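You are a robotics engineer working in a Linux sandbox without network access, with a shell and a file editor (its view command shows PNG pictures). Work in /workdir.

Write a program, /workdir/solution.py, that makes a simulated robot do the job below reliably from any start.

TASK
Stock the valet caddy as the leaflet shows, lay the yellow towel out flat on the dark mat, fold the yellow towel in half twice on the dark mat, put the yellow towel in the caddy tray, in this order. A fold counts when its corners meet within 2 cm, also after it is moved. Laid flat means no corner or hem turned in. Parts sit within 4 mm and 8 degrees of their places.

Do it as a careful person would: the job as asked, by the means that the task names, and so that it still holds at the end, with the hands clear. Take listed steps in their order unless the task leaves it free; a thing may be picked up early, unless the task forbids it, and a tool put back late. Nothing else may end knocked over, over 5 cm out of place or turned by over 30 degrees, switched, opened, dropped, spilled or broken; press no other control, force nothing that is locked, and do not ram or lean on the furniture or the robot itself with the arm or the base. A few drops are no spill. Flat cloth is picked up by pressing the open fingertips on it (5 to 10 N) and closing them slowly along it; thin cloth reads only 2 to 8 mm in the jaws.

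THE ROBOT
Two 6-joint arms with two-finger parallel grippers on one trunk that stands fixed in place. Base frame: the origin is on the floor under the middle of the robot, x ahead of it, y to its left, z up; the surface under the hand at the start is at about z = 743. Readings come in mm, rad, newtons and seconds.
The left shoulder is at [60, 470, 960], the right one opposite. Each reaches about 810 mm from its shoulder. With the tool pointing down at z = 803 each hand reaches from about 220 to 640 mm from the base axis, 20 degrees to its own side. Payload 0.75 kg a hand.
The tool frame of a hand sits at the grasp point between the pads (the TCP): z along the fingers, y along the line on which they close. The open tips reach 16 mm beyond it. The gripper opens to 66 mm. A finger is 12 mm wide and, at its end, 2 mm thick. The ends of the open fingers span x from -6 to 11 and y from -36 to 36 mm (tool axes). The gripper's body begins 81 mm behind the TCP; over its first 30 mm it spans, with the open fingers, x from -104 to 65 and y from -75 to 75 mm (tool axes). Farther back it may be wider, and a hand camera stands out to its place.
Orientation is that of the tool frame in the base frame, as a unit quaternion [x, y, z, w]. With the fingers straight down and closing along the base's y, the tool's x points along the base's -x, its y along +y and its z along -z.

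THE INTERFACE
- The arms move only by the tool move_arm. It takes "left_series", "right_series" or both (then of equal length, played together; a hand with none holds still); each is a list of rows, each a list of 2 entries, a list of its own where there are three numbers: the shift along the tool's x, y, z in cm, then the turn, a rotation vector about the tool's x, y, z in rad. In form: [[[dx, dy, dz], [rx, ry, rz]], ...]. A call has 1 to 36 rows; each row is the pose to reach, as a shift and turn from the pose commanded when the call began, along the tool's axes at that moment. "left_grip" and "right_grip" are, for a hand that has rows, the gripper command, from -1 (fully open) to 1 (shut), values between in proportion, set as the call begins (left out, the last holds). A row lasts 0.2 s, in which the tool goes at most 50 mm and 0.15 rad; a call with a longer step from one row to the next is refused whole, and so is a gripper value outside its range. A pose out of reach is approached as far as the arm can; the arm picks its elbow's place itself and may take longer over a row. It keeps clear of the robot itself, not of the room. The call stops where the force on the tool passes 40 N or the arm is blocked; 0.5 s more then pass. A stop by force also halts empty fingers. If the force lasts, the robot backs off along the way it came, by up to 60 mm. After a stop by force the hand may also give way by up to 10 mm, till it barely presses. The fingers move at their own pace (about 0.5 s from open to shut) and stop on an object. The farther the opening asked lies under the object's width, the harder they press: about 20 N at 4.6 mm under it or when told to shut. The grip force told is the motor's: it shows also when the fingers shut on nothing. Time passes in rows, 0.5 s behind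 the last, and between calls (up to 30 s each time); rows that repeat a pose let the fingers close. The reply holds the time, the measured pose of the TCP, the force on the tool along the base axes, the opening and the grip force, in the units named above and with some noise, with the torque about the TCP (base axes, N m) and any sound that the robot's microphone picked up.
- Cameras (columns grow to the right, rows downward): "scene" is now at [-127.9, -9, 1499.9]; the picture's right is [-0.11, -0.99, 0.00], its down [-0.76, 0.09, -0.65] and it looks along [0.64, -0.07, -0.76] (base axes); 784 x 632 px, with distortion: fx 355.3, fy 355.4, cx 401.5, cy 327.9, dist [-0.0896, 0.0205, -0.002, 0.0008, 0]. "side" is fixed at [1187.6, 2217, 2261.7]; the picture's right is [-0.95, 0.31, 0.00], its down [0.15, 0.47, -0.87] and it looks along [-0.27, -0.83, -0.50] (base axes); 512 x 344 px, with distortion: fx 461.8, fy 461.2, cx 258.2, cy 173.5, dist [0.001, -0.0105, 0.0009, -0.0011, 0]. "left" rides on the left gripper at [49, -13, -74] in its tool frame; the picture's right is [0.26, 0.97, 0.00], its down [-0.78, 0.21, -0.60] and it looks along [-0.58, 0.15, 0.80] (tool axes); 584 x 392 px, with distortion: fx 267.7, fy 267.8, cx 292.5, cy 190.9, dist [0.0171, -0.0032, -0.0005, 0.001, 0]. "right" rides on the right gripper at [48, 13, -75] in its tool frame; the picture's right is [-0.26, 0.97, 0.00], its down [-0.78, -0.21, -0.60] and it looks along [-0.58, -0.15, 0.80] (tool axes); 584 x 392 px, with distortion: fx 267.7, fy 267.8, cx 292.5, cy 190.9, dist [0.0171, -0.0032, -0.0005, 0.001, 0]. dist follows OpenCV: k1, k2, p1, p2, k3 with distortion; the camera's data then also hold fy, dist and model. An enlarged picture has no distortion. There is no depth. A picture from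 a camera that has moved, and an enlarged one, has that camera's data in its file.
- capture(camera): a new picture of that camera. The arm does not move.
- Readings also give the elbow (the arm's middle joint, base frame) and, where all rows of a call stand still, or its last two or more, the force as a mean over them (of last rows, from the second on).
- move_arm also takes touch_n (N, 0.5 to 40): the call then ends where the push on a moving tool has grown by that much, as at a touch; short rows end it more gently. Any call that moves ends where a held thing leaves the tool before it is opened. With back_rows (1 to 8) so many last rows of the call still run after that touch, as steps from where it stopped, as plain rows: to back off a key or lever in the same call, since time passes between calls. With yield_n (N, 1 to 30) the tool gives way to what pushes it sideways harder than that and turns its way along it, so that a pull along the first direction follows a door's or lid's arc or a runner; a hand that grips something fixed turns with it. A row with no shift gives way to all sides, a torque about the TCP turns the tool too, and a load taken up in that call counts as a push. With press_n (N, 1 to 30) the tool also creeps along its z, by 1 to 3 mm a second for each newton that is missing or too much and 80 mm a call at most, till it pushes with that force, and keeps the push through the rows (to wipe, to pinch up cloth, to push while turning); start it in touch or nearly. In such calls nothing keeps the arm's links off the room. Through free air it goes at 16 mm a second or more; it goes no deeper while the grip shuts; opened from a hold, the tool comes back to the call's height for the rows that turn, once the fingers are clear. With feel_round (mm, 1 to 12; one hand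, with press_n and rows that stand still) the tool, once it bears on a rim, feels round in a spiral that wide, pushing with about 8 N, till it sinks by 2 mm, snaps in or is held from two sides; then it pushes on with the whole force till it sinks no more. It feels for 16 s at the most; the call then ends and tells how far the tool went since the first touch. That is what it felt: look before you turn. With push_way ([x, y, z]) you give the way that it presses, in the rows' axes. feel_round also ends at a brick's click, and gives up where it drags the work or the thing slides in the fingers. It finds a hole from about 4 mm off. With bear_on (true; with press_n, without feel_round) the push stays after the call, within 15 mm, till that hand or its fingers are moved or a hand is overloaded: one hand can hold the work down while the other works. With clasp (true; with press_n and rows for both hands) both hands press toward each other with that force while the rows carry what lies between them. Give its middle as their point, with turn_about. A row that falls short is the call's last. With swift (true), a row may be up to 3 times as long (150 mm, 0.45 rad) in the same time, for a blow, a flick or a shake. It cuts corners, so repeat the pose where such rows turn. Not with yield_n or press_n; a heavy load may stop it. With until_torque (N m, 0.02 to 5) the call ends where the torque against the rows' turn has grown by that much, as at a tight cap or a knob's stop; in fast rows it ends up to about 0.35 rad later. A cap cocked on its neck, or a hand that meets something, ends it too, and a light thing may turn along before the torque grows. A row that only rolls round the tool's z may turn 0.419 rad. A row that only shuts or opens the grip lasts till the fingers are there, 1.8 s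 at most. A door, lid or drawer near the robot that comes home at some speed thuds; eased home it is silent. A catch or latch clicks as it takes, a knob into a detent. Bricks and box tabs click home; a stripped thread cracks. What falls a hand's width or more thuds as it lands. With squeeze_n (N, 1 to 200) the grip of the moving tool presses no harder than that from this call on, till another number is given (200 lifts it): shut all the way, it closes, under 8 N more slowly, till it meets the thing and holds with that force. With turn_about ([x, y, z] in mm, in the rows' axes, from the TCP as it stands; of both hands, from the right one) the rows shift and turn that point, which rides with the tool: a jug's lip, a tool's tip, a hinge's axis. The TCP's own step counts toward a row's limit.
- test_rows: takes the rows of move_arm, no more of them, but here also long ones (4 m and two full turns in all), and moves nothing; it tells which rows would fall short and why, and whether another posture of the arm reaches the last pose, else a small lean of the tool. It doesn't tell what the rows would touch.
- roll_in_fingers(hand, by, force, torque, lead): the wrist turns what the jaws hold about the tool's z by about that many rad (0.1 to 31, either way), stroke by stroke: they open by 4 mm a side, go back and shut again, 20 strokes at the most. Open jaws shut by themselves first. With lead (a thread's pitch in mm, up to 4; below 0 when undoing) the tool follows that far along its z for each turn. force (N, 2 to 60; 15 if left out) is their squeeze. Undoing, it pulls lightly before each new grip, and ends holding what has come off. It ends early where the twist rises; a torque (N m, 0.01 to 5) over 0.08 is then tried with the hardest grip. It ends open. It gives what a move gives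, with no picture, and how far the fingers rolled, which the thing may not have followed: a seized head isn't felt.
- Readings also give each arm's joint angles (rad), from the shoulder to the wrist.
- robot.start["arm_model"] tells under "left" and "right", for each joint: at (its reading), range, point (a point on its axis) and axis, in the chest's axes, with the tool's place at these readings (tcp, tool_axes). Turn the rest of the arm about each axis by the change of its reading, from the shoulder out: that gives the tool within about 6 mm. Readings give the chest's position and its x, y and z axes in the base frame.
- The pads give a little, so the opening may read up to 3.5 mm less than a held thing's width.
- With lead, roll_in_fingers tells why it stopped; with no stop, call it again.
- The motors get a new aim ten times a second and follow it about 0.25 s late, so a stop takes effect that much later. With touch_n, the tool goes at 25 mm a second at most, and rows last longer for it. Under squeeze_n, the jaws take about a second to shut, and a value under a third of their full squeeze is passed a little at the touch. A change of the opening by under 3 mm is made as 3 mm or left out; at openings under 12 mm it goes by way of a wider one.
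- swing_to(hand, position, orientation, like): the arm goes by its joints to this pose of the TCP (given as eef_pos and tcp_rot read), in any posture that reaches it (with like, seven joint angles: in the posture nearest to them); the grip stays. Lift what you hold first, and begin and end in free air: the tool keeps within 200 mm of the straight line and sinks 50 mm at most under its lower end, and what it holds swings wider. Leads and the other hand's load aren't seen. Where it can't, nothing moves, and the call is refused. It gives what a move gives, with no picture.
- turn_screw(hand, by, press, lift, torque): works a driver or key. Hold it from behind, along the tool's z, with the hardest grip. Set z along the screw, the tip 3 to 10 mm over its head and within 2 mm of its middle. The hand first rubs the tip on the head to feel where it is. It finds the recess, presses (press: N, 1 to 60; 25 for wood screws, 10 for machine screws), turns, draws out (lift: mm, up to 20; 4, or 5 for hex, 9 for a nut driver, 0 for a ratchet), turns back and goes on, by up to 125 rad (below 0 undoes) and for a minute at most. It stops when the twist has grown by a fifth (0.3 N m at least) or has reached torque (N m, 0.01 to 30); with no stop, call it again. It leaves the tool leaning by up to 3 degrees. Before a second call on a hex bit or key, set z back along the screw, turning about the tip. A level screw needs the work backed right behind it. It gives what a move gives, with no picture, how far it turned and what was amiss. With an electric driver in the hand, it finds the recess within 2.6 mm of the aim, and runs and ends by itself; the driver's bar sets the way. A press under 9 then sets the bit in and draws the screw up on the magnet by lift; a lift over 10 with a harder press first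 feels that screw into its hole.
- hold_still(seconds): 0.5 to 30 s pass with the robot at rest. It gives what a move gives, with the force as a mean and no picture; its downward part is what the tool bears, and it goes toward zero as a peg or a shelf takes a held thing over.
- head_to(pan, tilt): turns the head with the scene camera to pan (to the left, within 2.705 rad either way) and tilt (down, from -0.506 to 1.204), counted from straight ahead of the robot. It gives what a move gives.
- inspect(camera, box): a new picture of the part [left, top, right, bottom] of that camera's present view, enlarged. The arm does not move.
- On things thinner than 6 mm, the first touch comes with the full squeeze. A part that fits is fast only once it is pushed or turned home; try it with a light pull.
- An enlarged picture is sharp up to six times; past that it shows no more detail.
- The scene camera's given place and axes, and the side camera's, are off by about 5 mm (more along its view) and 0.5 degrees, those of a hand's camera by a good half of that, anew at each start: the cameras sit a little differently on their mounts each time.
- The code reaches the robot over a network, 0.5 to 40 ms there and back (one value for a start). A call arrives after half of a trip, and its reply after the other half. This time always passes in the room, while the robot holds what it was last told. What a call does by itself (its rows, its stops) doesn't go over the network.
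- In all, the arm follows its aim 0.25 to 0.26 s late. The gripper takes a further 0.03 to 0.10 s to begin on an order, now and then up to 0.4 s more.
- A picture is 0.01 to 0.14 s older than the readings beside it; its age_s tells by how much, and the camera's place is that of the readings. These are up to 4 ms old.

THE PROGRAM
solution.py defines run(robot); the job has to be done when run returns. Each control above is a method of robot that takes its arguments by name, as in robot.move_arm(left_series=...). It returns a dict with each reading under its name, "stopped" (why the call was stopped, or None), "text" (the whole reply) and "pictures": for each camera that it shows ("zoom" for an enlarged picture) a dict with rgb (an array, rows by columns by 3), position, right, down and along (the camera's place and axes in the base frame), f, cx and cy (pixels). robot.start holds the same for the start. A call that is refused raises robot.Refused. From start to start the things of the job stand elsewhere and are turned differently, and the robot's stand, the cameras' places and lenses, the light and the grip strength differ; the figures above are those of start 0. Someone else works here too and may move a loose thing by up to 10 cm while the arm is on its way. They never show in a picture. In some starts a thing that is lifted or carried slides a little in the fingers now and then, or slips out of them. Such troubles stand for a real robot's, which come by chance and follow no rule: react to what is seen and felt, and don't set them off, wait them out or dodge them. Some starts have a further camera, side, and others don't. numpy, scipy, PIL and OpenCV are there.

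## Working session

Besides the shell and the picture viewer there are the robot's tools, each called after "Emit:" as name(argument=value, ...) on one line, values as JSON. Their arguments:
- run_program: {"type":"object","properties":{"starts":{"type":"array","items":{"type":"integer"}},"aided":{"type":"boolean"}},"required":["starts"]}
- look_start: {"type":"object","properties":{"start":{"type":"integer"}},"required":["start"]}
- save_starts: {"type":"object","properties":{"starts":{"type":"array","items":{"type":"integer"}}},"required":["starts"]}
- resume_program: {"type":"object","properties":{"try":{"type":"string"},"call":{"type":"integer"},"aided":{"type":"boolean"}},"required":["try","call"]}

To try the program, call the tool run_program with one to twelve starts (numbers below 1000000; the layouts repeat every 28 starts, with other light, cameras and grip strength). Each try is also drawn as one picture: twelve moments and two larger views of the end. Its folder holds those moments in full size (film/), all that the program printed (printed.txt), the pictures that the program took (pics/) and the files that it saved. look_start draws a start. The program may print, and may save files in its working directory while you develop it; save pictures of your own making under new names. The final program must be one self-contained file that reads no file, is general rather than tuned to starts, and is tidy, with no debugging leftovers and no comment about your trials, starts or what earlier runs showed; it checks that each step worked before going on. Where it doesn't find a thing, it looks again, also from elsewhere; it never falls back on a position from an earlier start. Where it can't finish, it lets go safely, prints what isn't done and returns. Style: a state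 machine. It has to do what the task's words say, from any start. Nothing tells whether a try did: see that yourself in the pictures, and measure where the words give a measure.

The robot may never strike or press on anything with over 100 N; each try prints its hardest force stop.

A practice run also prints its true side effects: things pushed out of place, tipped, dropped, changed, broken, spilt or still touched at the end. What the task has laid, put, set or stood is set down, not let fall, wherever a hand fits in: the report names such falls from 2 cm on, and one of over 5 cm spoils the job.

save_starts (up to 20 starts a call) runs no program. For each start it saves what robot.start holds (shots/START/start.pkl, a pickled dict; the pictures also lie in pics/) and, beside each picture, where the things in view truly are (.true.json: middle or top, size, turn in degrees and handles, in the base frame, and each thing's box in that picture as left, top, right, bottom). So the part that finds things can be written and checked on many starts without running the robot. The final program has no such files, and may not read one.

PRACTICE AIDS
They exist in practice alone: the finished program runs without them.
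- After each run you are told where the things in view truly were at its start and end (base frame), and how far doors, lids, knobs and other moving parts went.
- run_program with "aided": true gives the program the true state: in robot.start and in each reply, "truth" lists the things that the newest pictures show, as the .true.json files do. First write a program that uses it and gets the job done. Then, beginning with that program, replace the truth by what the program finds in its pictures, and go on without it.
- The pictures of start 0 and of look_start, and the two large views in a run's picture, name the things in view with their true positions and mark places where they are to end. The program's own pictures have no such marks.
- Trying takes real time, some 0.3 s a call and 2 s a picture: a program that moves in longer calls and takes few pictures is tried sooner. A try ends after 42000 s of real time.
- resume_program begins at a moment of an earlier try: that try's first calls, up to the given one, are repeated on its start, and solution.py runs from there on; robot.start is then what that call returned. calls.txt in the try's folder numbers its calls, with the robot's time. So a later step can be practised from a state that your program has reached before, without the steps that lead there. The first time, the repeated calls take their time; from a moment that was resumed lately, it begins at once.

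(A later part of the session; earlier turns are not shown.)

```bash
cd /workdir; cat src/00_head.py src/10_geometry.py src/20_arm.py
```

```text
"""Stocks the valet caddy, then spreads, folds and stows the yellow towel."""
import copy
import itertools
import math
import re
from collections import Counter
from contextlib import suppress
from dataclasses import dataclass, field, replace
from enum import Enum, auto

import cv2
import numpy as np
from scipy import ndimage
from scipy.optimize import least_squares, linear_sum_assignment
from scipy.spatial.transform import Rotation

# Lengths are in mm and angles in rad, in the robot's base frame unless noted.
UP = np.array([0.0, 0.0, 1.0])
MAT_Z = 743.0
BENCH_Z = 740.0
MAT_HALF = np.array([200.0, 210.0])
WORK_AREA = np.array([[-235.0, -480.0], [200.0, 548.0]])    # the bench, from the mat's middle
DECK_X, DECK_Z = 170.0, 835.0       # front edge and top of the robot's own deck
TIP = 16.0                          # the fingertips reach this far beyond the TCP
FULL_OPENING = 66.0
TRAVEL_Z = 1010.0                   # a held bottle clears the standing ones


class Trouble(Exception):
    """A step did not work out; the state machine decides what to do about it."""


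# ---------------------------------------------------------------- geometry

def turned(vector):
    """The rotation matrix of a rotation vector."""
    return cv2.Rodrigues(np.asarray(vector, float))[0]


def turn_of(matrix):
    """The rotation vector of a rotation matrix."""
    return Rotation.from_matrix(matrix).as_rotvec()


def length(vector):
    return np.linalg.norm(vector, axis=-1)


def unit(vector):
    vector = np.asarray(vector, float)
    return vector / (length(vector)[..., None] + 1e-9)


def wrap(angle):
    return (angle + math.pi) % (2 * math.pi) - math.pi


def bearing(vector):
    return math.atan2(vector[1], vector[0])


def heading(angle):
    return np.stack([np.cos(angle), np.sin(angle)], -1)


def across(vector):
    """A plane vector turned a quarter turn to the left."""
    vector = np.asarray(vector, float)
    return np.stack([-vector[..., 1], vector[..., 0]], -1)


def at(xy, z):
    """Plane points raised to the height z."""
    xy = np.asarray(xy, float)[..., :2]
    return np.concatenate([xy, np.broadcast_to(z, xy.shape[:-1])[..., None]], -1)


@dataclass
class Frame:
    """A position and heading on the bench."""
    origin: np.ndarray
    yaw: float

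    def world(self, local):
        local = np.asarray(local, float)
        x = heading(self.yaw)
        return self.origin + local[..., :1] * x + local[..., 1:2] * across(x)

    def local(self, world):
        x = heading(self.yaw)
        offset = np.asarray(world, float)[..., :2] - self.origin
        return np.stack([offset @ x, offset @ across(x)], -1)


@dataclass
class Place:
    """A tool pose: the TCP, the heading the hand camera looks in when the fingers point
    down, and the lean of the fingers from the vertical (direction times angle)."""
    point: np.ndarray
    yaw: float
    lean: np.ndarray = field(default_factory=lambda: np.zeros(2))

    @property
    def axes(self):
        tilt = turned([self.lean[1], -self.lean[0], 0.0])
        return tilt @ turned(self.yaw * UP) @ np.diag([-1.0, 1.0, -1.0])

    @property
    def tip(self):
        return self.point + TIP * self.axes[:, 2]

    def world(self, local):
        return self.point + np.asarray(local, float) @ self.axes.T

    def local(self, world):
        return (np.asarray(world, float) - self.point) @ self.axes

    def shifted(self, shift):
        return replace(self, point=self.point + shift)

    def at_height(self, z):
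        return replace(self, point=at(self.point, z))

    def with_tip(self, tip):
        return self.shifted(tip - self.tip)

    def toward(self, other, share):
        return Place(self.point + share * (other.point - self.point),
                     self.yaw + share * (other.yaw - self.yaw),
                     self.lean + share * (other.lean - self.lean))


class View:
    """A picture with the place and lens of the camera that took it."""

    def __init__(self, picture):
        self.rgb = np.ascontiguousarray(picture["rgb"])
        self.origin = np.array(picture["position"], float)
        u, _, v = np.linalg.svd(np.array([picture["right"], picture["down"], picture["along"]]))
        self.axes = (u @ v).T
        self.lens = np.array([[picture["f"], 0, picture["cx"]],
                              [0, picture.get("fy", picture["f"]), picture["cy"]], [0, 0, 1.0]])
        self.distortion = np.array(picture.get("dist", np.zeros(5)), float)
        self.size = np.array(self.rgb.shape[1::-1])
        self.free = np.ones(self.rgb.shape[:2], bool)       # not hidden by the fingers

    def project(self, points):
        local = (np.asarray(points, float) - self.origin) @ self.axes
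        depth = np.maximum(local[..., 2], 1e-3)
        x, y = local[..., 0] / depth, local[..., 1] / depth
        square = np.minimum(x * x + y * y, 4.0)
        k1, k2, p1, p2, k3 = self.distortion
        gain = 1 + square * (k1 + square * (k2 + square * k3))
        x, y = np.clip(x, -9, 9), np.clip(y, -9, 9)
        u = x * gain + 2 * p1 * x * y + p2 * (square + 2 * x * x)
        v = y * gain + 2 * p2 * x * y + p1 * (square + 2 * y * y)
        return np.stack([u, v], -1) * self.lens.diagonal()[:2] + self.lens[:2, 2]

    def sight(self, pixels):
        """The directions of pixels in the camera's own axes."""
        pixels = np.asarray(pixels, float)
        flat = cv2.undistortPoints(pixels.reshape(-1, 1, 2), self.lens, self.distortion)
        return at(flat.reshape(pixels.shape), 1.0)

    def on_level(self, pixels, z):
        rays = self.sight(pixels) @ self.axes.T
        return self.origin + rays * ((z - self.origin[2]) / np.minimum(rays[..., 2:], -1e-3))

    def sample(self, image, points, outside=0.0):
        return pick(image, self.project(points), outside)

    def behind(self, bodies):
        """A copy in which convex bodies, each given by points, hide a part of the picture."""
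        hidden = np.zeros(self.free.shape, np.uint8)
        for points in bodies:
            pixels = self.project(points).clip(-5000, 5000).round().astype(np.int32)
            cv2.fillConvexPoly(hidden, cv2.convexHull(pixels), 1)
        view = copy.copy(self)
        view.free = self.free & ~grown(hidden, 0.02 * self.lens[0, 0])
        return view

    def sees(self, points):
        return self.sample(self.free.astype(np.float32), points) > 0.99


def pick(image, pixels, outside=0.0):
    """The values of an image at fractional pixels."""
    image = np.asarray(image, np.float32)
    flat = np.asarray(pixels, np.float32).reshape(-1, 2)
    count = len(flat)
    grid = np.resize(flat, (count // 1024 + 1, 1024, 2)) if count else np.zeros((1, 1, 2), np.float32)
    values = cv2.remap(image, grid, None, cv2.INTER_LINEAR, borderValue=(outside,) * 4)
    return values.reshape(-1, *image.shape[2:])[:count].reshape(pixels.shape[:-1] + image.shape[2:])


def blurred(image, sigma):
    return cv2.GaussianBlur(np.asarray(image, np.float32), (0, 0), sigma)


def disc(radius):
    return cv2.getStructuringElement(cv2.MORPH_ELLIPSE, (2 * int(radius) + 1,) * 2)


def grown(mask, radius):
    return cv2.dilate(mask.astype(np.uint8), disc(radius)) > 0


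def shrunk(mask, radius):
    return cv2.erode(mask.astype(np.uint8), disc(radius)) > 0


# ---------------------------------------------------------------- the arms

class Arm:
    """One arm's kinematics, with its calibrated joint offsets and its joints' friction."""

    JOINTS = [0, 1, 3, 4, 5, 6]
    LAG_RISING = np.array([3.0, 10.0, 8.0, 3.0, 2.0, 4.0]) / 1000
    LAG_FALLING = np.array([-3.0, -25.0, -6.0, -3.0, -9.0, -4.0]) / 1000
    LOWEST = np.array([-2.0, -1.2, 0.55, -1.5, 0.2, -2.9])
    HIGHEST = np.array([2.0, 1.05, 2.7, 1.5, 2.1, 2.9])

    def __init__(self, name, start):
        model, chest = start["arm_model"][name], np.array(start["chest position"])
        self.name = name
        self.side = 1.0 if name == "left" else -1.0
        self.home = np.array(model["at"])[self.JOINTS]
        self.home_axes = unit(np.array(model["axis"])[self.JOINTS])
        self.home_points = np.array(model["point"])[self.JOINTS] + chest
        self.home_tcp = np.array(model["tcp"]) + chest
        self.home_tool = Rotation.from_matrix(np.array(model["tool_axes"]).T).as_matrix()
        self.shoulder = self.home_points[1]
        self.offsets = np.zeros(6)      # true joint angles less the readings
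        self.mount = np.zeros(6)        # the camera's shift and turn on its mount
        self.lag = np.zeros(6)          # commanded joint angles less the readings
        self.gains = np.ones(3)         # the camera's white balance
        self.load = None                # the part that the fingers hold
        self.obstacles = []             # the parts that stand by while it handles the towel
        self.read(start)
        self.eye_point = self.eye(View(start["pictures"][name]))[0]

    def read(self, reply):
        rough = np.array(reply[self.name + "_joint angles"])[self.JOINTS]
        self.told_point = np.array(reply[self.name + "_eef_pos"])
        self.told_axes = Rotation.from_quat(reply[self.name + "_tcp_rot"]).as_matrix()
        self.joints = self.refine(self.told_point, self.told_axes, rough)[0]
        self.width = reply[self.name + "_width"]
        self.force = np.array(reply[self.name + "_contact_force"])

    def forward(self, joints):
        """The TCP, the tool's axes and the Jacobian at these joint angles."""
        turn, shift = np.eye(3), np.zeros(3)
        axes, points = [], []
        for axis, point, angle in zip(self.home_axes, self.home_points, joints - self.home):
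            axes.append(turn @ axis)
            points.append(turn @ point + shift)
            turn = turn @ turned(axis * angle)
            shift = points[-1] - turn @ point
        tcp = turn @ self.home_tcp + shift
        jacobian = np.hstack([np.cross(axes, tcp - np.array(points)), axes]).T
        return tcp, turn @ self.home_tool, jacobian

    def refine(self, point, axes, joints):
        for _ in range(20):
            tcp, tool, jacobian = self.forward(joints)
            error = np.r_[point - tcp, turn_of(axes @ tool.T)]
            if length(error[:3]) < 0.05 and length(error[3:]) < 2e-4:
                return joints, True
            step = np.linalg.lstsq(jacobian, error, rcond=None)[0]
            joints = joints + step * min(1.0, 0.5 / np.abs(step).max())
        return joints, False

    def azimuth(self, point):
        return bearing(point[:2] - self.shoulder[:2])

    def solve(self, place, slack=0.0):
        """The joint readings that truly put the tool at a place; None if it is out of reach."""
        axes = place.axes
        wrist = place.point - length(self.home_tcp - self.home_points[4]) * axes[:, 2]
        if length(wrist - self.shoulder) > length(np.diff(self.home_points[[1, 2, 4]], axis=0)).sum():
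            return None
        azimuth = self.azimuth(wrist)
        seed = np.array([-self.side * azimuth, 0.3, 1.3, 0.0, 1.2, self.side * (place.yaw - azimuth)])
        joints, found = self.refine(place.point, axes, seed)
        joints = joints - self.offsets
        within = np.all(joints > self.LOWEST - slack) and np.all(joints < self.HIGHEST + slack)
        return joints if found and within else None

    def reaches(self, *places):
        return all(self.solve(place) is not None for place in places)

    @property
    def place(self):
        """Where the tool truly is."""
        tcp, axes, _ = self.forward(self.joints + self.offsets)
        lean = unit(axes[:2, 2]) * math.acos(np.clip(-axes[2, 2], -1, 1))
        upright = turned([-lean[1], lean[0], 0.0]) @ axes
        near = self.side * (self.joints[5] + self.joints[3] - self.joints[0])
        return Place(tcp, near + wrap(bearing(-upright[:, 0]) - near), lean)

    def lag_after(self, lag, step):
        """The friction's lag once the joints have been asked to turn by a step."""
        share = np.clip(np.abs(step) / 0.003, 0, 1)
        falling = self.LAG_FALLING.copy()
        falling[1] *= length(self.told_point[:2] - self.shoulder[:2]) / 330
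        return lag + share * (np.where(step > 0, self.LAG_RISING, falling) - lag)

    def camera(self, joints, eye, offsets, mount):
        """The true origin and axes of the hand camera; eye is its told place on the tool."""
        tcp, axes, _ = self.forward(joints + offsets)
        return tcp + axes @ (eye[0] + mount[:3]), axes @ turned(mount[3:]) @ eye[1]

    def eye(self, view):
        return self.told_axes.T @ (view.origin - self.told_point), self.told_axes.T @ view.axes

    def finger_outlines(self):
        """For each finger, points in the tool's axes whose hull encloses it."""
        half = self.width / 2
        shape = np.array([[x, y, z] for z, xs, ys in FINGER_SECTIONS for x in xs for y in ys])
        return [(shape + [0, half, 0]) * [1, side, 1] for side in (1, -1)]

    def leaning(self, point, yaw=None, most=0.7, spare=12.0):
        """The most upright place, leaning away from the shoulder, that reaches a point."""
        way = unit(point[:2] - self.shoulder[:2])
        for angle in np.arange(0.0, most + 0.01, 0.05):
            place = Place(np.array(point, float), bearing(way) if yaw is None else yaw, way * angle)
            if self.reaches(place.shifted(at(way * spare, spare))):
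                return place
        raise Trouble(f"the {self.name} hand does not reach {np.round(point)}")

    def aimed(self, target, distance, yaw, lean):
        """The place from which the camera sees a target just beyond the open fingertips."""
        axes = Place(target, yaw, lean).axes
        return Place(target - axes @ (self.eye_point + distance * SIGHT_LINE), yaw, lean)

    def viewpoints(self, target, distance, lowest):
        """Places from which to look down on a target, the best first and each from another side."""
        azimuth, found = self.azimuth(target), []
        for roll in (0.0, 0.8, -0.8, 1.6, -1.6, 2.4, -2.4):
            for outward in np.arange(0.0, 0.9, 0.1):
                lean = outward * heading(azimuth) - 0.3 * heading(azimuth + roll)
                place = self.aimed(target, distance, azimuth + roll, lean)
                if place.point[2] > lowest and self.reaches(place, self.aimed(target, distance, azimuth + roll, 0.9 * lean)):
                    found.append((outward + 0.05 * abs(place.yaw - self.place.yaw), place))
                    break
        return [place for _, place in sorted(found, key=lambda pair: pair[0])]

    def within_reach(self, place):
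        """A place in free air, leaning further out or in if that is needed to reach it."""
        way = unit(place.point[:2] - self.shoulder[:2])
        for angle in sorted(0.05 * np.arange(-10, 29), key=lambda angle: abs(angle - 0.01)):
            leant = replace(place, lean=place.lean + way * angle)
            if self.reaches(leant, leant.shifted(at(way * 8, 0.0))):
                return leant
        raise Trouble(f"the {self.name} hand does not reach {np.round(place.point)}")


SIGHT_LINE = np.array([-0.32, 0.0, 0.947])      # in the tool's axes
# A finger's cross sections in the tool's axes: z, its extent in x, and in y beyond the pad.
FINGER_SECTIONS = [(17.0, (-5.0, 7.0), (0.0, 3.0)),
                   (-14.0, (-8.0, 15.0), (0.0, 14.0)),
                   (-36.0, (-11.0, 17.0), (0.0, 38.0)),
                   (-70.0, (-16.0, 15.0), (0.0, 36.0))]
# The gripper's body as boxes in the tool's axes: its rail, its motor, its stalk and the camera.
BODY = np.array([[[-25.0, -75.0, -111.0], [42.0, 75.0, -81.0]],
                 [[-28.0, -40.0, -170.0], [28.0, 40.0, -111.0]],
                 [[-104.0, -25.0, -150.0], [-28.0, 25.0, -95.0]],
                 [[35.0, -25.0, -90.0], [65.0, 25.0, -62.0]]])
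BODY_POINTS = np.array([point for box in BODY for point in itertools.product(*np.linspace(*box, 6).T)])


def hands_apart(first, second):
    """The gap between the bodies of two hands at their places."""
    points = np.vstack([a.local(b.world(BODY_POINTS)) for a, b in ((first, second), (second, first))])[:, None]
    return float(length(np.maximum(BODY[:, 0] - points, points - BODY[:, 1]).clip(0)).min())


class Rig:
    """The robot's controls in terms of true places."""

    def __init__(self, robot):
        self.robot = robot
        self.left, self.right = self.arms = [Arm(name, robot.start) for name in ("left", "right")]

    def other(self, arm):
        return self.right if arm is self.left else self.left

    def _read(self, reply):
        for arm in self.arms:
            arm.read(reply)
        return reply

    def wait(self, seconds):
        self._read(self.robot.hold_still(seconds=seconds))

    @staticmethod
    def _steps(paths, speed):
        """The paths cut into rows, with the same number of rows for each arm."""
        steps = {arm: [] for arm in paths}
        starts = {arm: arm.place for arm in paths}
        for goals in zip(*paths.values()):
            goals = dict(zip(paths, goals))
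            count = max(max(length(goal.point - starts[arm].point),
                            330 * length(turn_of(goal.axes @ starts[arm].axes.T)),
                            330 * abs(goal.yaw - starts[arm].yaw))
                        for arm, goal in goals.items()) / (0.2 * speed)
            count = max(1, math.ceil(count))
            for arm, goal in goals.items():
                steps[arm] += [starts[arm].toward(goal, (i + 1) / count) for i in range(count)]
            starts = goals
        return steps

    def _keep_apart(self, ways):
        now = {arm: arm.place for arm in self.arms}
        least = min(5.0, hands_apart(*now.values()) - 2)
        for places in zip(*ways.values()):
            if hands_apart(*{**now, **dict(zip(ways, places))}.values()) < least:
                raise Trouble("the hands would meet")

    def move(self, paths, speed=200.0, opening=None, pause=0, **options):
        """Takes each arm through its places (mm a second); returns why it stopped, or None."""
        paths = {arm: path if isinstance(path, list) else [path] for arm, path in paths.items()}
        plans, ways = {}, self._steps(paths, speed)
        self._keep_apart(ways)
        for arm, steps in ways.items():
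            plans[arm] = [arm.solve(step, slack=0.1) for step in steps + steps[-1:] * pause]
            if any(joints is None for joints in plans[arm]):
                raise Trouble(f"a way is out of the {arm.name} hand's reach")
        first, count = 0, len(next(iter(plans.values())))
        while first < count:
            call = dict(options)
            lags = {}
            for arm, plan in plans.items():
                call[arm.name + "_series"], lags[arm] = self._rows(arm, plan[first:first + 36])
            stopped = self._call(call, plans, opening)
            for arm, lag in lags.items():
                arm.lag = lag * (0.0 if stopped else 1.0)
            brushed = re.search(r"row (\d+).*left the tool", stopped or "")
            if stopped and (not brushed or any(arm.load for arm in plans)):
                return stopped
            first += max(1, int(brushed[1]) - 1) if brushed else 36     # cloth that slides off is no hindrance
        short = any(length(arm.place.point - path[-1].point) > 25 for arm, path in paths.items())
        return "a hand fell short" if short else None

    @staticmethod
    def _rows(arm, plan):
        """Rows that lead the joints by their friction's lag, and the lag at their end."""
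        origin, axes, _ = arm.forward(arm.joints + arm.lag)
        rows, lag, last = [], arm.lag, arm.joints
        shift, turn = np.zeros(3), np.eye(3)
        for joints in plan:
            lag, last = arm.lag_after(lag, joints - last), joints
            tcp, tool, _ = arm.forward(joints + lag)
            step, swing = axes.T @ (tcp - origin) - shift, turn_of(turn.T @ axes.T @ tool)
            share = 1 / max(1.0, length(step) / 49, length(swing) / 0.147)
            shift, turn = shift + share * step, turn @ turned(share * swing)
            rows.append([(shift / 10).tolist(), turn_of(turn).tolist()])
        return rows, lag

    def _call(self, call, arms, opening):
        if opening is not None:
            for arm in arms:
                call[arm.name + "_grip"] = float(np.clip(1 - 2 * opening / FULL_OPENING, -1, 1))
        try:
            return self._read(self.robot.move_arm(**call))["stopped"]
        except self.robot.Refused as refusal:
            raise Trouble(f"a move was refused: {refusal}") from None

    def allows(self, arm, place):
        """Whether the robot lets a hand go straight to a place, which may be near its own deck."""
        origin, axes, _ = arm.forward(arm.joints + arm.lag)
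        joints = arm.solve(place, slack=0.1)
        if joints is None:
            return False
        tcp, tool, _ = arm.forward(joints)
        row = [(axes.T @ (tcp - origin) / 10).tolist(), turn_of(axes.T @ tool).tolist()]
        return "fall short" not in self.robot.test_rows(**{arm.name + "_series": [row]})["text"]

    def stay(self, arms, rows=1, opening=None, **options):
        """Rows that stand still, to work the fingers or to press."""
        call = {arm.name + "_series": [[[0, 0, 0], [0, 0, 0]]] * rows for arm in arms}
        return self._call({**call, **options}, arms, opening)

    def press(self, shifts, force, rows, opening=None, **options):
        """Presses hands down while each slides by its shift in all but the last two rows."""
        call = {"press_n": force}
        for arm, shift in shifts.items():
            step = at(shift, 0.0) @ arm.told_axes / 10
            call[arm.name + "_series"] = [[(min(1.0, row / (rows - 2)) * step).tolist(), [0, 0, 0]]
                                          for row in range(1, rows + 1)]
        call["push_way"] = unit(sum(-UP @ arm.told_axes for arm in shifts)).tolist()
        return self._call({**call, **options}, list(shifts), opening)

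    def go(self, paths, **options):
        """A move that has to reach its end."""
        stopped = self.move(paths, **options)
        if stopped:
            raise Trouble(f"a move ended early: {stopped}")

    def settle(self, arm, goal, spot=np.zeros(3), within=1.0, tries=3):
        """Corrects sideways until a spot that rides with the tool stands where the goal has it."""
        for _ in range(tries):
            here = arm.place
            miss = (goal.world(spot) - here.world(spot))[:2]
            trace('  settle', miss, here.point[2] - goal.point[2], length(here.lean - goal.lean) * 1000)  # dev
            if length(miss) < within:
                return
            self.go({arm: here.shifted(at(0.8 * miss, -0.7))}, pause=3)

    def travel(self, arm, goal, height=TRAVEL_Z, **options):
        """Goes up, over and down to a place."""
        here = arm.place
        path = [goal]
        if goal.point[2] < height - 5:
            path.insert(0, arm.within_reach(goal.at_height(height)))
        if here.point[2] < height - 15:
            path.insert(0, arm.within_reach(here.at_height(height)))
        self.go({arm: path}, **options)

    def rest(self, arm):
        """Draws a hand back to its own side, out of the other's way."""
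        goal = Place(at(arm.shoulder[:2] + [270.0, 0.0], TRAVEL_Z + 40), 0.0)
        if length(arm.place.point - goal.point) > 60:
            self.travel(arm, goal)

    def _true_view(self, arm, picture):
        view = View(picture)
        view.rgb = cv2.transform(view.rgb, np.diag(arm.gains))
        view.joints, view.eye = arm.joints, arm.eye(view)
        view.origin, view.axes = arm.camera(arm.joints, view.eye, arm.offsets, arm.mount)
        return view.behind([arm.place.world(outline) for outline in arm.finger_outlines()])

    def look(self, arm):
        return self._true_view(arm, self.robot.capture(camera=arm.name)["pictures"][arm.name])

    def enlarge(self, arm, view, points, margin=0.0):
        """An enlarged picture of the part of a present view that holds the points."""
        pixels = view.project(points).reshape(-1, 2)
        low = np.clip(pixels.min(0) - margin, 0, view.size - 12)
        high = np.clip(pixels.max(0) + margin, low + 10, view.size - 1)
        reply = self.robot.inspect(camera=arm.name, box=[int(v) for v in (*low, *high)])
        return self._true_view(arm, reply["pictures"]["zoom"])
```

```bash
cd /workdir; cat src/60_towel.py src/70_cloth.py
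```

```text
# ---------------------------------------------------------------- seeing the towel

SIDE = 314.0
FRINGE = 3.0        # the towel's outline shows this far beyond its hems
WHOLE, HALF = SIDE + 2 * FRINGE, SIDE / 2 + 2 * FRINGE
CLOTH_Z = MAT_Z + 1.5
FAR_LEFT, NEAR_LEFT, NEAR_RIGHT, FAR_RIGHT = range(4)


@dataclass
class Corner:
    """A point of the towel's outline, the ways of its two edges, how far these run straight,
    and how little it looks like a single square corner lying flat."""
    point: np.ndarray
    ways: np.ndarray
    runs: np.ndarray
    flaw: float

    @property
    def inward(self):
        return unit(self.ways.sum(0))


def fit_line(points):
    """A point on the line through some points, and its way from the first to the last."""
    middle = points.mean(0)
    way = np.linalg.svd(points - middle, full_matrices=False)[2][0]
    return middle, way * np.sign(way @ (points[-1] - points[0]))


def crossing(first, second):
    (a, u), (b, v) = first, second
    return a + u * ((b - a) @ across(v)) / (u @ across(v) + 1e-9)


class Outline:
    """The towel from above, pieced together from views, on a grid of 1 mm around a point."""

    def __init__(self, views, around, reach=420):
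        self.views = views
        self.low = np.round(around[:2]) - reach
        grid = at(plan_grid(self.low, self.low + 2 * reach, 1.0), CLOTH_Z)
        total, weights = np.zeros(grid.shape[:2] + (2,)), np.zeros(grid.shape[:2])
        for view in views:
            rays = grid - view.origin
            steep = -unit(rays)[..., 2]
            weight = view.sees(grid) * (steep > 0.6) * (400 * steep / length(rays)) ** 6
            layers = np.dstack([likeness(view.rgb, "yellow"), view.rgb[..., 0] / towel_red(view)])
            total += weight[..., None] * view.sample(layers, grid)
            weights += weight
        yellow, self.shade = np.moveaxis(total / (weights[..., None] + 1e-9), -1, 0)
        self.seen = weights > 0
        labels, count = ndimage.label(grown(shrunk(blurred(yellow, 1.0) > 0.5, 2), 4))
        sizes = np.bincount(labels.ravel(), minlength=2)[1:]
        self.mask = ndimage.binary_fill_holes((labels == sizes.argmax() + 1) & (blurred(yellow, 1.0) > 0.5))
        self.area = float(self.mask.sum())
        self.border = np.zeros((0, 2))
        if self.area > 4000:
            contours = cv2.findContours(self.mask.astype(np.uint8), cv2.RETR_EXTERNAL, cv2.CHAIN_APPROX_NONE)[0]
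            points = ndimage.gaussian_filter1d(max(contours, key=len)[:, 0, ::-1].astype(float), 1.5, axis=0, mode="wrap")
            run = np.r_[0, np.cumsum(length(np.diff(points, axis=0)))]
            self.border = self.low + np.stack([np.interp(np.arange(run[-1]), run, c) for c in points.T], -1)

    def value(self, image, points):
        return pick(image, (np.asarray(points)[..., :2] - self.low)[..., ::-1])

    @property
    def middle(self):
        return self.low + np.argwhere(self.mask).mean(0)

    def box(self):
        """The least rectangle around the outline: its frame, turned least, and its size."""
        middle, size, degrees = cv2.minAreaRect(self.border.astype(np.float32))
        quarters = round(degrees / 90)
        return Frame(np.array(middle), math.radians(degrees - 90 * quarters)), np.roll(size, quarters)

    def quad(self):
        """Where the lines of its four edges meet: far left, near left, near right, far right."""
        frame, size = self.box()
        local, lines = frame.local(self.border) / (size / 2), []
        for axis, sign in ((0, 1), (1, 1), (0, -1), (1, -1)):
            edge = (sign * local[:, axis] > 0.6) & (np.abs(local[:, 1 - axis]) < 0.6)
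            if edge.sum() < 20:
                raise Trouble("the towel has no four edges")
            lines.append(fit_line(self.border[edge][np.argsort(local[edge, 1 - axis])]))
        return np.array([crossing(lines[i], lines[(i + 1) % 4]) for i in range(4)])

    def sides(self):
        """The lengths of its left, near, right and far edge."""
        corners = self.quad()
        return length(np.roll(corners, -1, 0) - corners)

    def raggedness(self):
        """How far the outline and the lines of its four edges part at the most."""
        corners = self.quad()
        gaps = length(np.linspace(corners, np.roll(corners, 1, 0), 160).reshape(-1, 1, 2) - self.border)
        return float(max(gaps.min(1).max(), gaps.min(0).max()))

    def hem(self, first, second):
        """Two of its corners, measured each by itself, and the way from the edge between them inward."""
        quad = self.quad()
        along = unit(quad[second] - quad[first])
        inward = across(along) * np.sign((quad.mean(0) - quad[first]) @ across(along))
        corners = [self.corner_near(quad[first], [inward, along]), self.corner_near(quad[second], [inward, -along])]
        if any(corner is None for corner in corners):
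            raise Trouble("a corner of the towel is not to be seen")
        return corners, inward

    def measures(self, sides, under, over, ragged):
        """Whether it is four-sided, with its sides so little under and over some lengths."""
        try:
            excess = self.sides() - sides
        except Trouble:
            return False
        trace('measures', self.quad().mean(0), self.box()[0].yaw, excess, 'rag', self.raggedness(), 'area', self.area / SIDE ** 2)  # dev
        return excess.min() > -under and excess.max() < over and self.raggedness() < ragged

    def cut_off(self):
        """The points of the border beyond which nothing was seen."""
        return self.border[self.value(grown(~self.seen, 6), self.border) > 0.5]

    def edge_points(self):
        """The points of the border at which the towel was seen to end."""
        return self.border[self.value(grown(~self.seen, 4), self.border) < 0.5]

    def corner_near(self, guess, ways):
        """The corner near a guess from which two edges run along these ways; None if it is not seen."""
        ways = np.array(ways)
        local = (self.edge_points() - guess) @ ways.T
        local = local[length(local) < 100]
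        if len(local) < 30:
            return None
        offsets = local - local[local.sum(1).argmin()]
        edges = [(along > 8) & (along < 45) & (out < along) for out, along in (offsets.T, offsets.T[::-1])]
        if min(edge.sum() for edge in edges) < 6:
            return None
        return guess + [np.median(local[edge, axis]) for axis, edge in enumerate(edges)] @ ways

    def corners(self):
        """The outline's points, the most like a flat corner first."""
        border = self.border
        before, after = (unit(np.roll(border, k, 0) - border) for k in (22, -22))
        sharp = (before * after).sum(1) - 2 * (self.value(self.mask, border + 8 * unit(before + after)) < 0.5)
        peaks = np.nonzero((sharp == ndimage.maximum_filter1d(sharp, 41, mode="wrap")) & (sharp > -0.7))[0]
        creases = length(np.dstack(np.gradient(blurred(self.shade, 1.5)))) * shrunk(self.mask, 6)
        found = []
        for peak in peaks:
            arms = [border[(peak + sign * np.arange(5, int(SIDE) + 20)) % len(border)] for sign in (1, -1)]
            lines = [fit_line(arm[:35]) for arm in arms]
            ways = np.array([way for _, way in lines])
            point = crossing(*lines)
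            blunt = length(point - border[peak])
            if blunt > 25:
                point = border[peak]
            sector = point + np.linspace(0, 45, 23)[:, None, None] * unit(np.linspace(*ways, 15))
            crease = np.percentile(self.value(creases, sector), 95)
            unseen = self.value(grown(~self.seen, 6), sector).max()
            parts = [abs(ways[0] @ ways[1]) / 0.25, max(blunt - 2.5, 0) / 3, crease / 0.012, 9 * unseen]
            found.append(Corner(point, ways, np.array([straight_run(point, arm) for arm in arms]), float(length(parts))))
            found[-1].parts = parts  # dev
        return sorted(found, key=lambda corner: corner.flaw)

    def hems(self):
        """Each edge that runs a whole side's length from corner to corner: its flaw, its corners
        from left to right as seen from outside, and the way from it inward."""
        for first, second in itertools.permutations(self.corners(), 2):
            along = unit(second.point - first.point)
            inward, short = across(along), abs(length(second.point - first.point) - WHOLE)
            if short < 50 and min(first.inward @ unit(inward + along), second.inward @ unit(inward - along)) > 0.85:
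                bulge = length(np.linspace(first.point, second.point, 60)[:, None] - self.border).min(1).max()
                yield first.flaw + second.flaw + (short + bulge) / 8, (first.point, second.point), inward

    def is_flat(self):
        """Whether the whole towel shows, with no corner or hem turned in."""
        return (self.measures(WHOLE, 20, 10, 12.5) and self.area > 0.995 * SIDE ** 2
                and sum(flaw < 6 for flaw, _, _ in self.hems()) == 4)


def straight_run(start, points):
    """How far a row of points keeps to a straight line from its start."""
    for count in range(len(points), 10, -5):
        offsets = points[:count] - start
        if np.abs(offsets @ across(unit(offsets[-1]))).max() < 2 + 0.03 * count:
            return float(length(offsets[-1]))
    return 0.0


def towel_red(view):
    """The red of the towel where it is well lit."""
    reds = view.rgb[..., 0][likeness(view.rgb, "yellow") > 0.5]
    return float(np.percentile(reds, 70)) if len(reds) > 50 else 200.0


def glance(rig, arm, target):
    """The towel's outline near a point, as one hand sees it from two sides."""
    views = []
    places = arm.viewpoints(at(target, CLOTH_Z), 330, HOVER_Z + 20)
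    for place in [place for place in places if hands_apart(place, rig.other(arm).place) > 40][:2]:
        rig.travel(arm, place, height=HOVER_Z + 40, opening=FULL_OPENING, pause=2)
        views.append(rig.look(arm))
    keep('scan', views, around=target)  # dev
    outline = Outline(views, target)
    if len(outline.border) == 0:
        raise Trouble("the towel is not where it was laid")
    return outline


def peer(rig, arm, corner, outward, slant):
    """An enlarged view of a corner from outside, in which the edges of its layers show."""
    target, azimuth = at(corner - 20 * outward, CLOTH_Z), arm.azimuth(corner)
    for roll, lean in itertools.product((0.0, 0.6, -0.6, 1.2, -1.2), slant - np.array([0.0, 0.15, 0.3, 0.45])):
        yaw = azimuth + wrap(bearing(-outward) + roll - azimuth)
        place = arm.aimed(target, 240, yaw, -lean * outward - 0.33 * heading(yaw))
        if arm.reaches(place) and clearance(place, FULL_OPENING, arm.obstacles) > 15:
            rig.travel(arm, place, height=HOVER_Z, opening=FULL_OPENING, pause=2)
            return rig.enlarge(arm, rig.look(arm), at(target[:2] + 60 * heading(np.arange(6)), CLOTH_Z))
    raise Trouble("a corner of the towel is not to be seen")


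def scan(rig, arms, around, distance=430.0):
    """Looks down on the towel near a point till its whole outline has been seen."""
    views, target, used = [], np.array(around[:2], float), Counter()
    for _ in range(6):
        arm = min(arms, key=lambda arm: length(target - arm.shoulder[:2]))
        places = arm.viewpoints(at(target, CLOTH_Z), distance, HOVER_Z + 40)
        if not places:
            break
        if rig.other(arm) in arms:
            rig.rest(rig.other(arm))
        key = tuple(np.round(target / 80))
        rig.travel(arm, places[used[key] % len(places)], height=HOVER_Z + 40, opening=FULL_OPENING, pause=2)
        used[key] += 1
        views.append(rig.look(arm))
        outline = Outline(views, around)
        gaps = outline.cut_off()
        if len(gaps) == 0:
            keep('scan', views, around=around)  # dev
            return outline
        farthest = gaps[length(gaps - outline.middle).argmax()]
        target = gaps[length(gaps - farthest) < 120].mean(0)
    keep('scan', views, around=around)  # dev
    raise Trouble("the towel is not to be seen whole")


# ---------------------------------------------------------------- handling the towel

PINCH_OPENING = 44.0
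SCOOP_OPENING = 38.0
FLAP = 16.0             # the cloth that a pinch leaves beyond its outer fingertip
HEM_GRASP = 26.0        # so much of a hem is between the fingers that have scooped it up
HEM_INSET = 26.0        # and so far from its corner
STACK_GRASP = 52.0      # the like for the four corners of the folded towel
LAYER = 1.9             # the cloth's thickness
PRESS = 6.0             # newtons
STILL = np.zeros(2)
AHEAD, LEFTWARD = np.eye(2)


def pinch_place(arm, middle, way, level, yaw, tilt=0.0, stroke=STILL, dip=0.0):
    """The place, with a yaw near the one given, at which the fingertips close along about a way
    on a point, and from which they can make a stroke. The hand leans along its heading by the
    tilt, or more, and along the way by the dip. None if out of reach."""
    azimuth = arm.azimuth(middle)
    yaws = azimuth + wrap(bearing(way) + np.array([0.5, -0.5]) * math.pi - azimuth)
    leans = sorted(np.arange(tilt or -0.35, 0.76, 0.05), key=abs)
    for square in sorted(yaws, key=lambda other: abs(other - yaw)):
        outward = np.sign(math.cos(square - azimuth))
        for askew, lean in itertools.product((0.0, 0.15, -0.15, 0.3, -0.3, 0.45, -0.45, 0.6, -0.6), leans):
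            ahead = heading(square + askew)
            place = Place(np.zeros(3), square + askew, outward * lean * ahead + dip * (way @ across(ahead)) * across(ahead))
            place = standing_on(place, at(middle, level))
            ends = [place, place.shifted(at(stroke, 0.0))]
            if (all(clearance(end, PINCH_OPENING, arm.obstacles) > 7 for end in ends)
                    and arm.reaches(*ends, place.shifted(at(6 * heading(azimuth), 25.0)))):
                return place
    return None


def standing_on(place, point):
    """A place shifted so that the fingertips stand on a point with their lower corners."""
    return place.with_tip(point + 8 * abs(place.axes[2, 0]) * UP)


def beside_corner(point, inward, along_hem):
    """The middle of a pinch near a corner, which has both fingertips on the cloth."""
    return point + (FLAP + PINCH_OPENING / 2) * inward + HEM_INSET * along_hem


def land(rig, arm):
    """Presses the fingertips down until they sink no more."""
    for _ in range(4):
        before = arm.place.tip[2]
        rig.press({arm: STILL}, PRESS, rows=6)
        trace('  pressed', arm.place.tip, arm.force)  # dev
        if arm.force[2] > 5 and (arm.place.tip[2] > before - 0.7 or arm.place.tip[2] < CLOTH_Z + 1):
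            return


def press_down(rig, arm, place, opening):
    """Brings the fingertips down on a place until they press there."""
    if place is None:
        raise Trouble(f"the {arm.name} hand does not reach the towel")
    rig.travel(arm, arm.within_reach(place.shifted(55 * UP)), height=HOVER_Z, opening=opening, pause=1)
    rig.go({arm: place.shifted(32 * UP)}, speed=60, pause=2)
    for height in (20, 10, 3):
        if arm.place.tip[2] > place.tip[2] + height + 3:
            rig.move({arm: arm.place.with_tip(place.tip + height * UP)}, speed=40, pause=2)
        trace('  down', arm.place.tip - place.tip, (arm.place.lean - place.lean) * 1000)  # dev
    land(rig, arm)


def close_on(rig, arm, sweep=STILL):
    """Closes the pressing fingertips along the cloth and eases off."""
    rig.press({arm: sweep}, PRESS, rows=7, opening=0.0, squeeze_n=16)
    trace('  pinched', arm.place.tip, arm.width)  # dev
    rig.go({arm: arm.place.shifted(10 * UP)}, speed=50)
    jaws(rig, arm)  # dev


def has_cloth(arm, layers=1):
    """Whether the fingers have shut on at least so many layers."""
    return 1.9 * layers - 1 < arm.width < 24


def pinch(rig, arm, place, opening=PINCH_OPENING):
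    """Pinches up the top layer of cloth; tells whether it was caught."""
    press_down(rig, arm, place, opening)
    close_on(rig, arm)
    return has_cloth(arm)


def scoop_place(arm, held, inward, level, layers, yaw, tilt=0.0, grasp=HEM_GRASP):
    """The place at which one fingertip stands on some layers of cloth and the other beside them."""
    middle = held - (grasp + SCOOP_OPENING - HEM_GRASP) / 2 * inward
    return pinch_place(arm, middle, inward, level + layers * LAYER / 2, yaw, tilt, held - middle,
                       dip=(layers - 0.5) * LAYER / (grasp + 1))


def scoop(rig, arm, place, inward, grasp=HEM_GRASP):
    """Holds the cloth down with one fingertip while the other sweeps its edge up against it;
    returns the point that was held down."""
    press_down(rig, arm, place, grasp + SCOOP_OPENING - HEM_GRASP)
    closing = arm.place.axes[:2, 1]
    sweep = arm.width / 2 * closing * np.sign(closing @ inward)
    held = arm.place.tip[:2] + sweep
    close_on(rig, arm, 1.2 * sweep)
    trace('  scooped', held, arm.place.tip[:2] - held, arm.width)  # dev
    return held


def lift_off(rig, arms):
    rig.go({arm: arm.within_reach(arm.place.shifted(50 * UP)) for arm in arms}, speed=70)


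def smooth(rig, arm, corner, outward, level):
    """Strokes a corner flat: one fingertip holds the cloth down while the other slides out over it."""
    stroke = FULL_OPENING / 2 * outward
    place = pinch_place(arm, corner - FULL_OPENING * outward, outward, level, arm.azimuth(corner), stroke=stroke, dip=0.04)
    press_down(rig, arm, place, 0.0)
    for opening in np.linspace(0, FULL_OPENING, 6)[1:]:
        rig.press({arm: stroke / 5}, PRESS, rows=3, opening=opening)
        trace('  smooth', arm.place.tip - at(corner, 0.0), arm.width, arm.force)  # dev
    lift_off(rig, [arm])


def lead(rig, tracks, yaws=None, tilts=None, speed=130.0, pause=1):
    """Takes the fingertips that hold the towel through points, turning the hands evenly to
    their last yaws and tilts, and leaning them further only where their reach asks it."""
    tracks = {arm: np.vstack([arm.place.tip, points]) for arm, points in tracks.items()}
    legs = np.max([length(np.diff(points, axis=0)) for points in tracks.values()], 0) + 1e-3
    marks = np.r_[0, np.cumsum(legs)]
    stops = np.concatenate([np.linspace(a, b, math.ceil((b - a) / (0.2 * speed)) + 1)[1:]
                            for a, b in zip(marks, marks[1:])])
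    paths = {arm: [] for arm in tracks}
    for arm, points in tracks.items():
        start, tilt = arm.place, (tilts or {}).get(arm, 0.0)
        turn, extra = (yaws or {}).get(arm, start.yaw) - start.yaw, start.lean - tilt * heading(start.yaw)
        for share in stops / marks[-1]:
            tip = np.array([np.interp(share * marks[-1], marks, column) for column in points.T])
            yaw = start.yaw + share * turn
            place = Place(tip, yaw, tilt * heading(yaw) + (1 - share) * extra).with_tip(tip)
            paths[arm].append(arm.within_reach(place).with_tip(tip))
    rig.go(paths, speed=1.5 * speed, pause=pause)
    if any(arm.width < 0.5 for arm in tracks):
        raise Trouble("the towel slipped out of the fingers")


def unpinch(rig, outwards, drag=STILL):
    """Lands the pinches, which hang low over the bench, backward so that their flaps trail
    outward; then opens the pressing fingers, which draws the pinched loops flat again, and
    drags the slack out of the cloth behind them."""
    paths = {}
    for arm, way in outwards.items():
        here = arm.place
        spot = here.tip[:2] - 0.65 * (here.tip[2] - CLOTH_Z) * way
        place = pinch_place(arm, spot, across(heading(here.yaw)), CLOTH_Z + 6, here.yaw, stroke=45 * way + drag)
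        paths[arm] = place if place and abs(place.yaw - here.yaw) < 1 else here.with_tip(at(spot, CLOTH_Z + 6))
    rig.go(paths, speed=50, pause=1)
    for arm in outwards:
        land(rig, arm)
    for opening, slide in ((0.0, 18), (16.0, 9), (32.0, 9), (PINCH_OPENING + 6, 9)):
        rig.press({arm: slide * way for arm, way in outwards.items()}, PRESS, rows=4, opening=opening)
        trace('  unpinch', *[arm.place.tip for arm in outwards])  # dev
    if drag.any():
        towel('undragged')  # dev
        rig.press({arm: drag for arm in outwards}, PRESS, rows=7)
        trace('  dragged', *[arm.place.tip for arm in outwards])  # dev
    lift_off(rig, outwards)


def let_lie(rig, outwards):
    """Opens the hands and draws each up and outward off the towel."""
    rig.stay(list(outwards), 3, opening=SCOOP_OPENING)
    rig.go({arm: arm.within_reach(arm.place.shifted(at(20 * way, 45.0))) for arm, way in outwards.items()}, speed=60)


def span(rig):
    return float(length(rig.left.place.tip - rig.right.place.tip))


def between_hands(rig):
    return (rig.left.place.tip[:2] + rig.right.place.tip[:2]) / 2


def abreast(rig, middles, width, way=LEFTWARD):
    """Tracks for both hands, a width apart about the middles, the left one along the way."""
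    return {arm: np.asarray(middles) + arm.side * width / 2 * at(way, 0.0) for arm in rig.arms}


def hoist(rig, inward, goal, turn, tilts=None):
    """Lifts a hem that both hands hold till the towel hangs free, and turns it on the way to a point."""
    width, way = span(rig) - 12, bearing(rig.left.place.tip - rig.right.place.tip)
    lifted = at(between_hands(rig) + 50 * inward, goal[2])
    lead(rig, abreast(rig, [lifted], width, heading(way)), tilts=tilts, speed=110)
    shares = np.linspace(0, 1, 7)[1:]
    ways = heading(way + shares * wrap(math.pi / 2 - way))
    lead(rig, abreast(rig, lifted + shares[:, None] * (goal - lifted), width, ways),
         {arm: arm.place.yaw + turn for arm in rig.arms}, tilts, speed=100, pause=3)


def stretch(rig, most):
    """Draws the right hand away from the left till the towel between them is just taut."""
    left, right = rig.arms
    way, pulls = unit(right.place.tip - left.place.tip), []
    while span(rig) < most:
        rig.go({right: right.within_reach(right.place.shifted(8 * way))}, speed=40, pause=1)
        pulls.append((left.force - right.force) @ way / 2)
        trace('  stretch', span(rig), pulls[-1])  # dev
        if pulls[-1] > min(pulls) + 3.0:
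            break
    return span(rig) - 6


def laying(end, way, drop, slide, last_height):
    """The track along a way on which cloth that hangs by the drop below the fingertips is drawn
    out flat, while its low edge trails by the slide."""
    curve = [(0.0, 0.0, 1.0), (0.0, 0.35, 1.0), (0.2, 0.7, 0.85), (0.5, 0.85, 0.68), (0.8, 0.9, 0.41),
             (0.94, 0.95, 0.21), (1.0, 1.0, 0.0)]
    track = np.array([at(end - ((1 - a) * drop + (1 - b) * slide) * way, MAT_Z + max(c * drop, last_height))
                      for a, b, c in curve])
    track[0, 2] += 35
    return track
```

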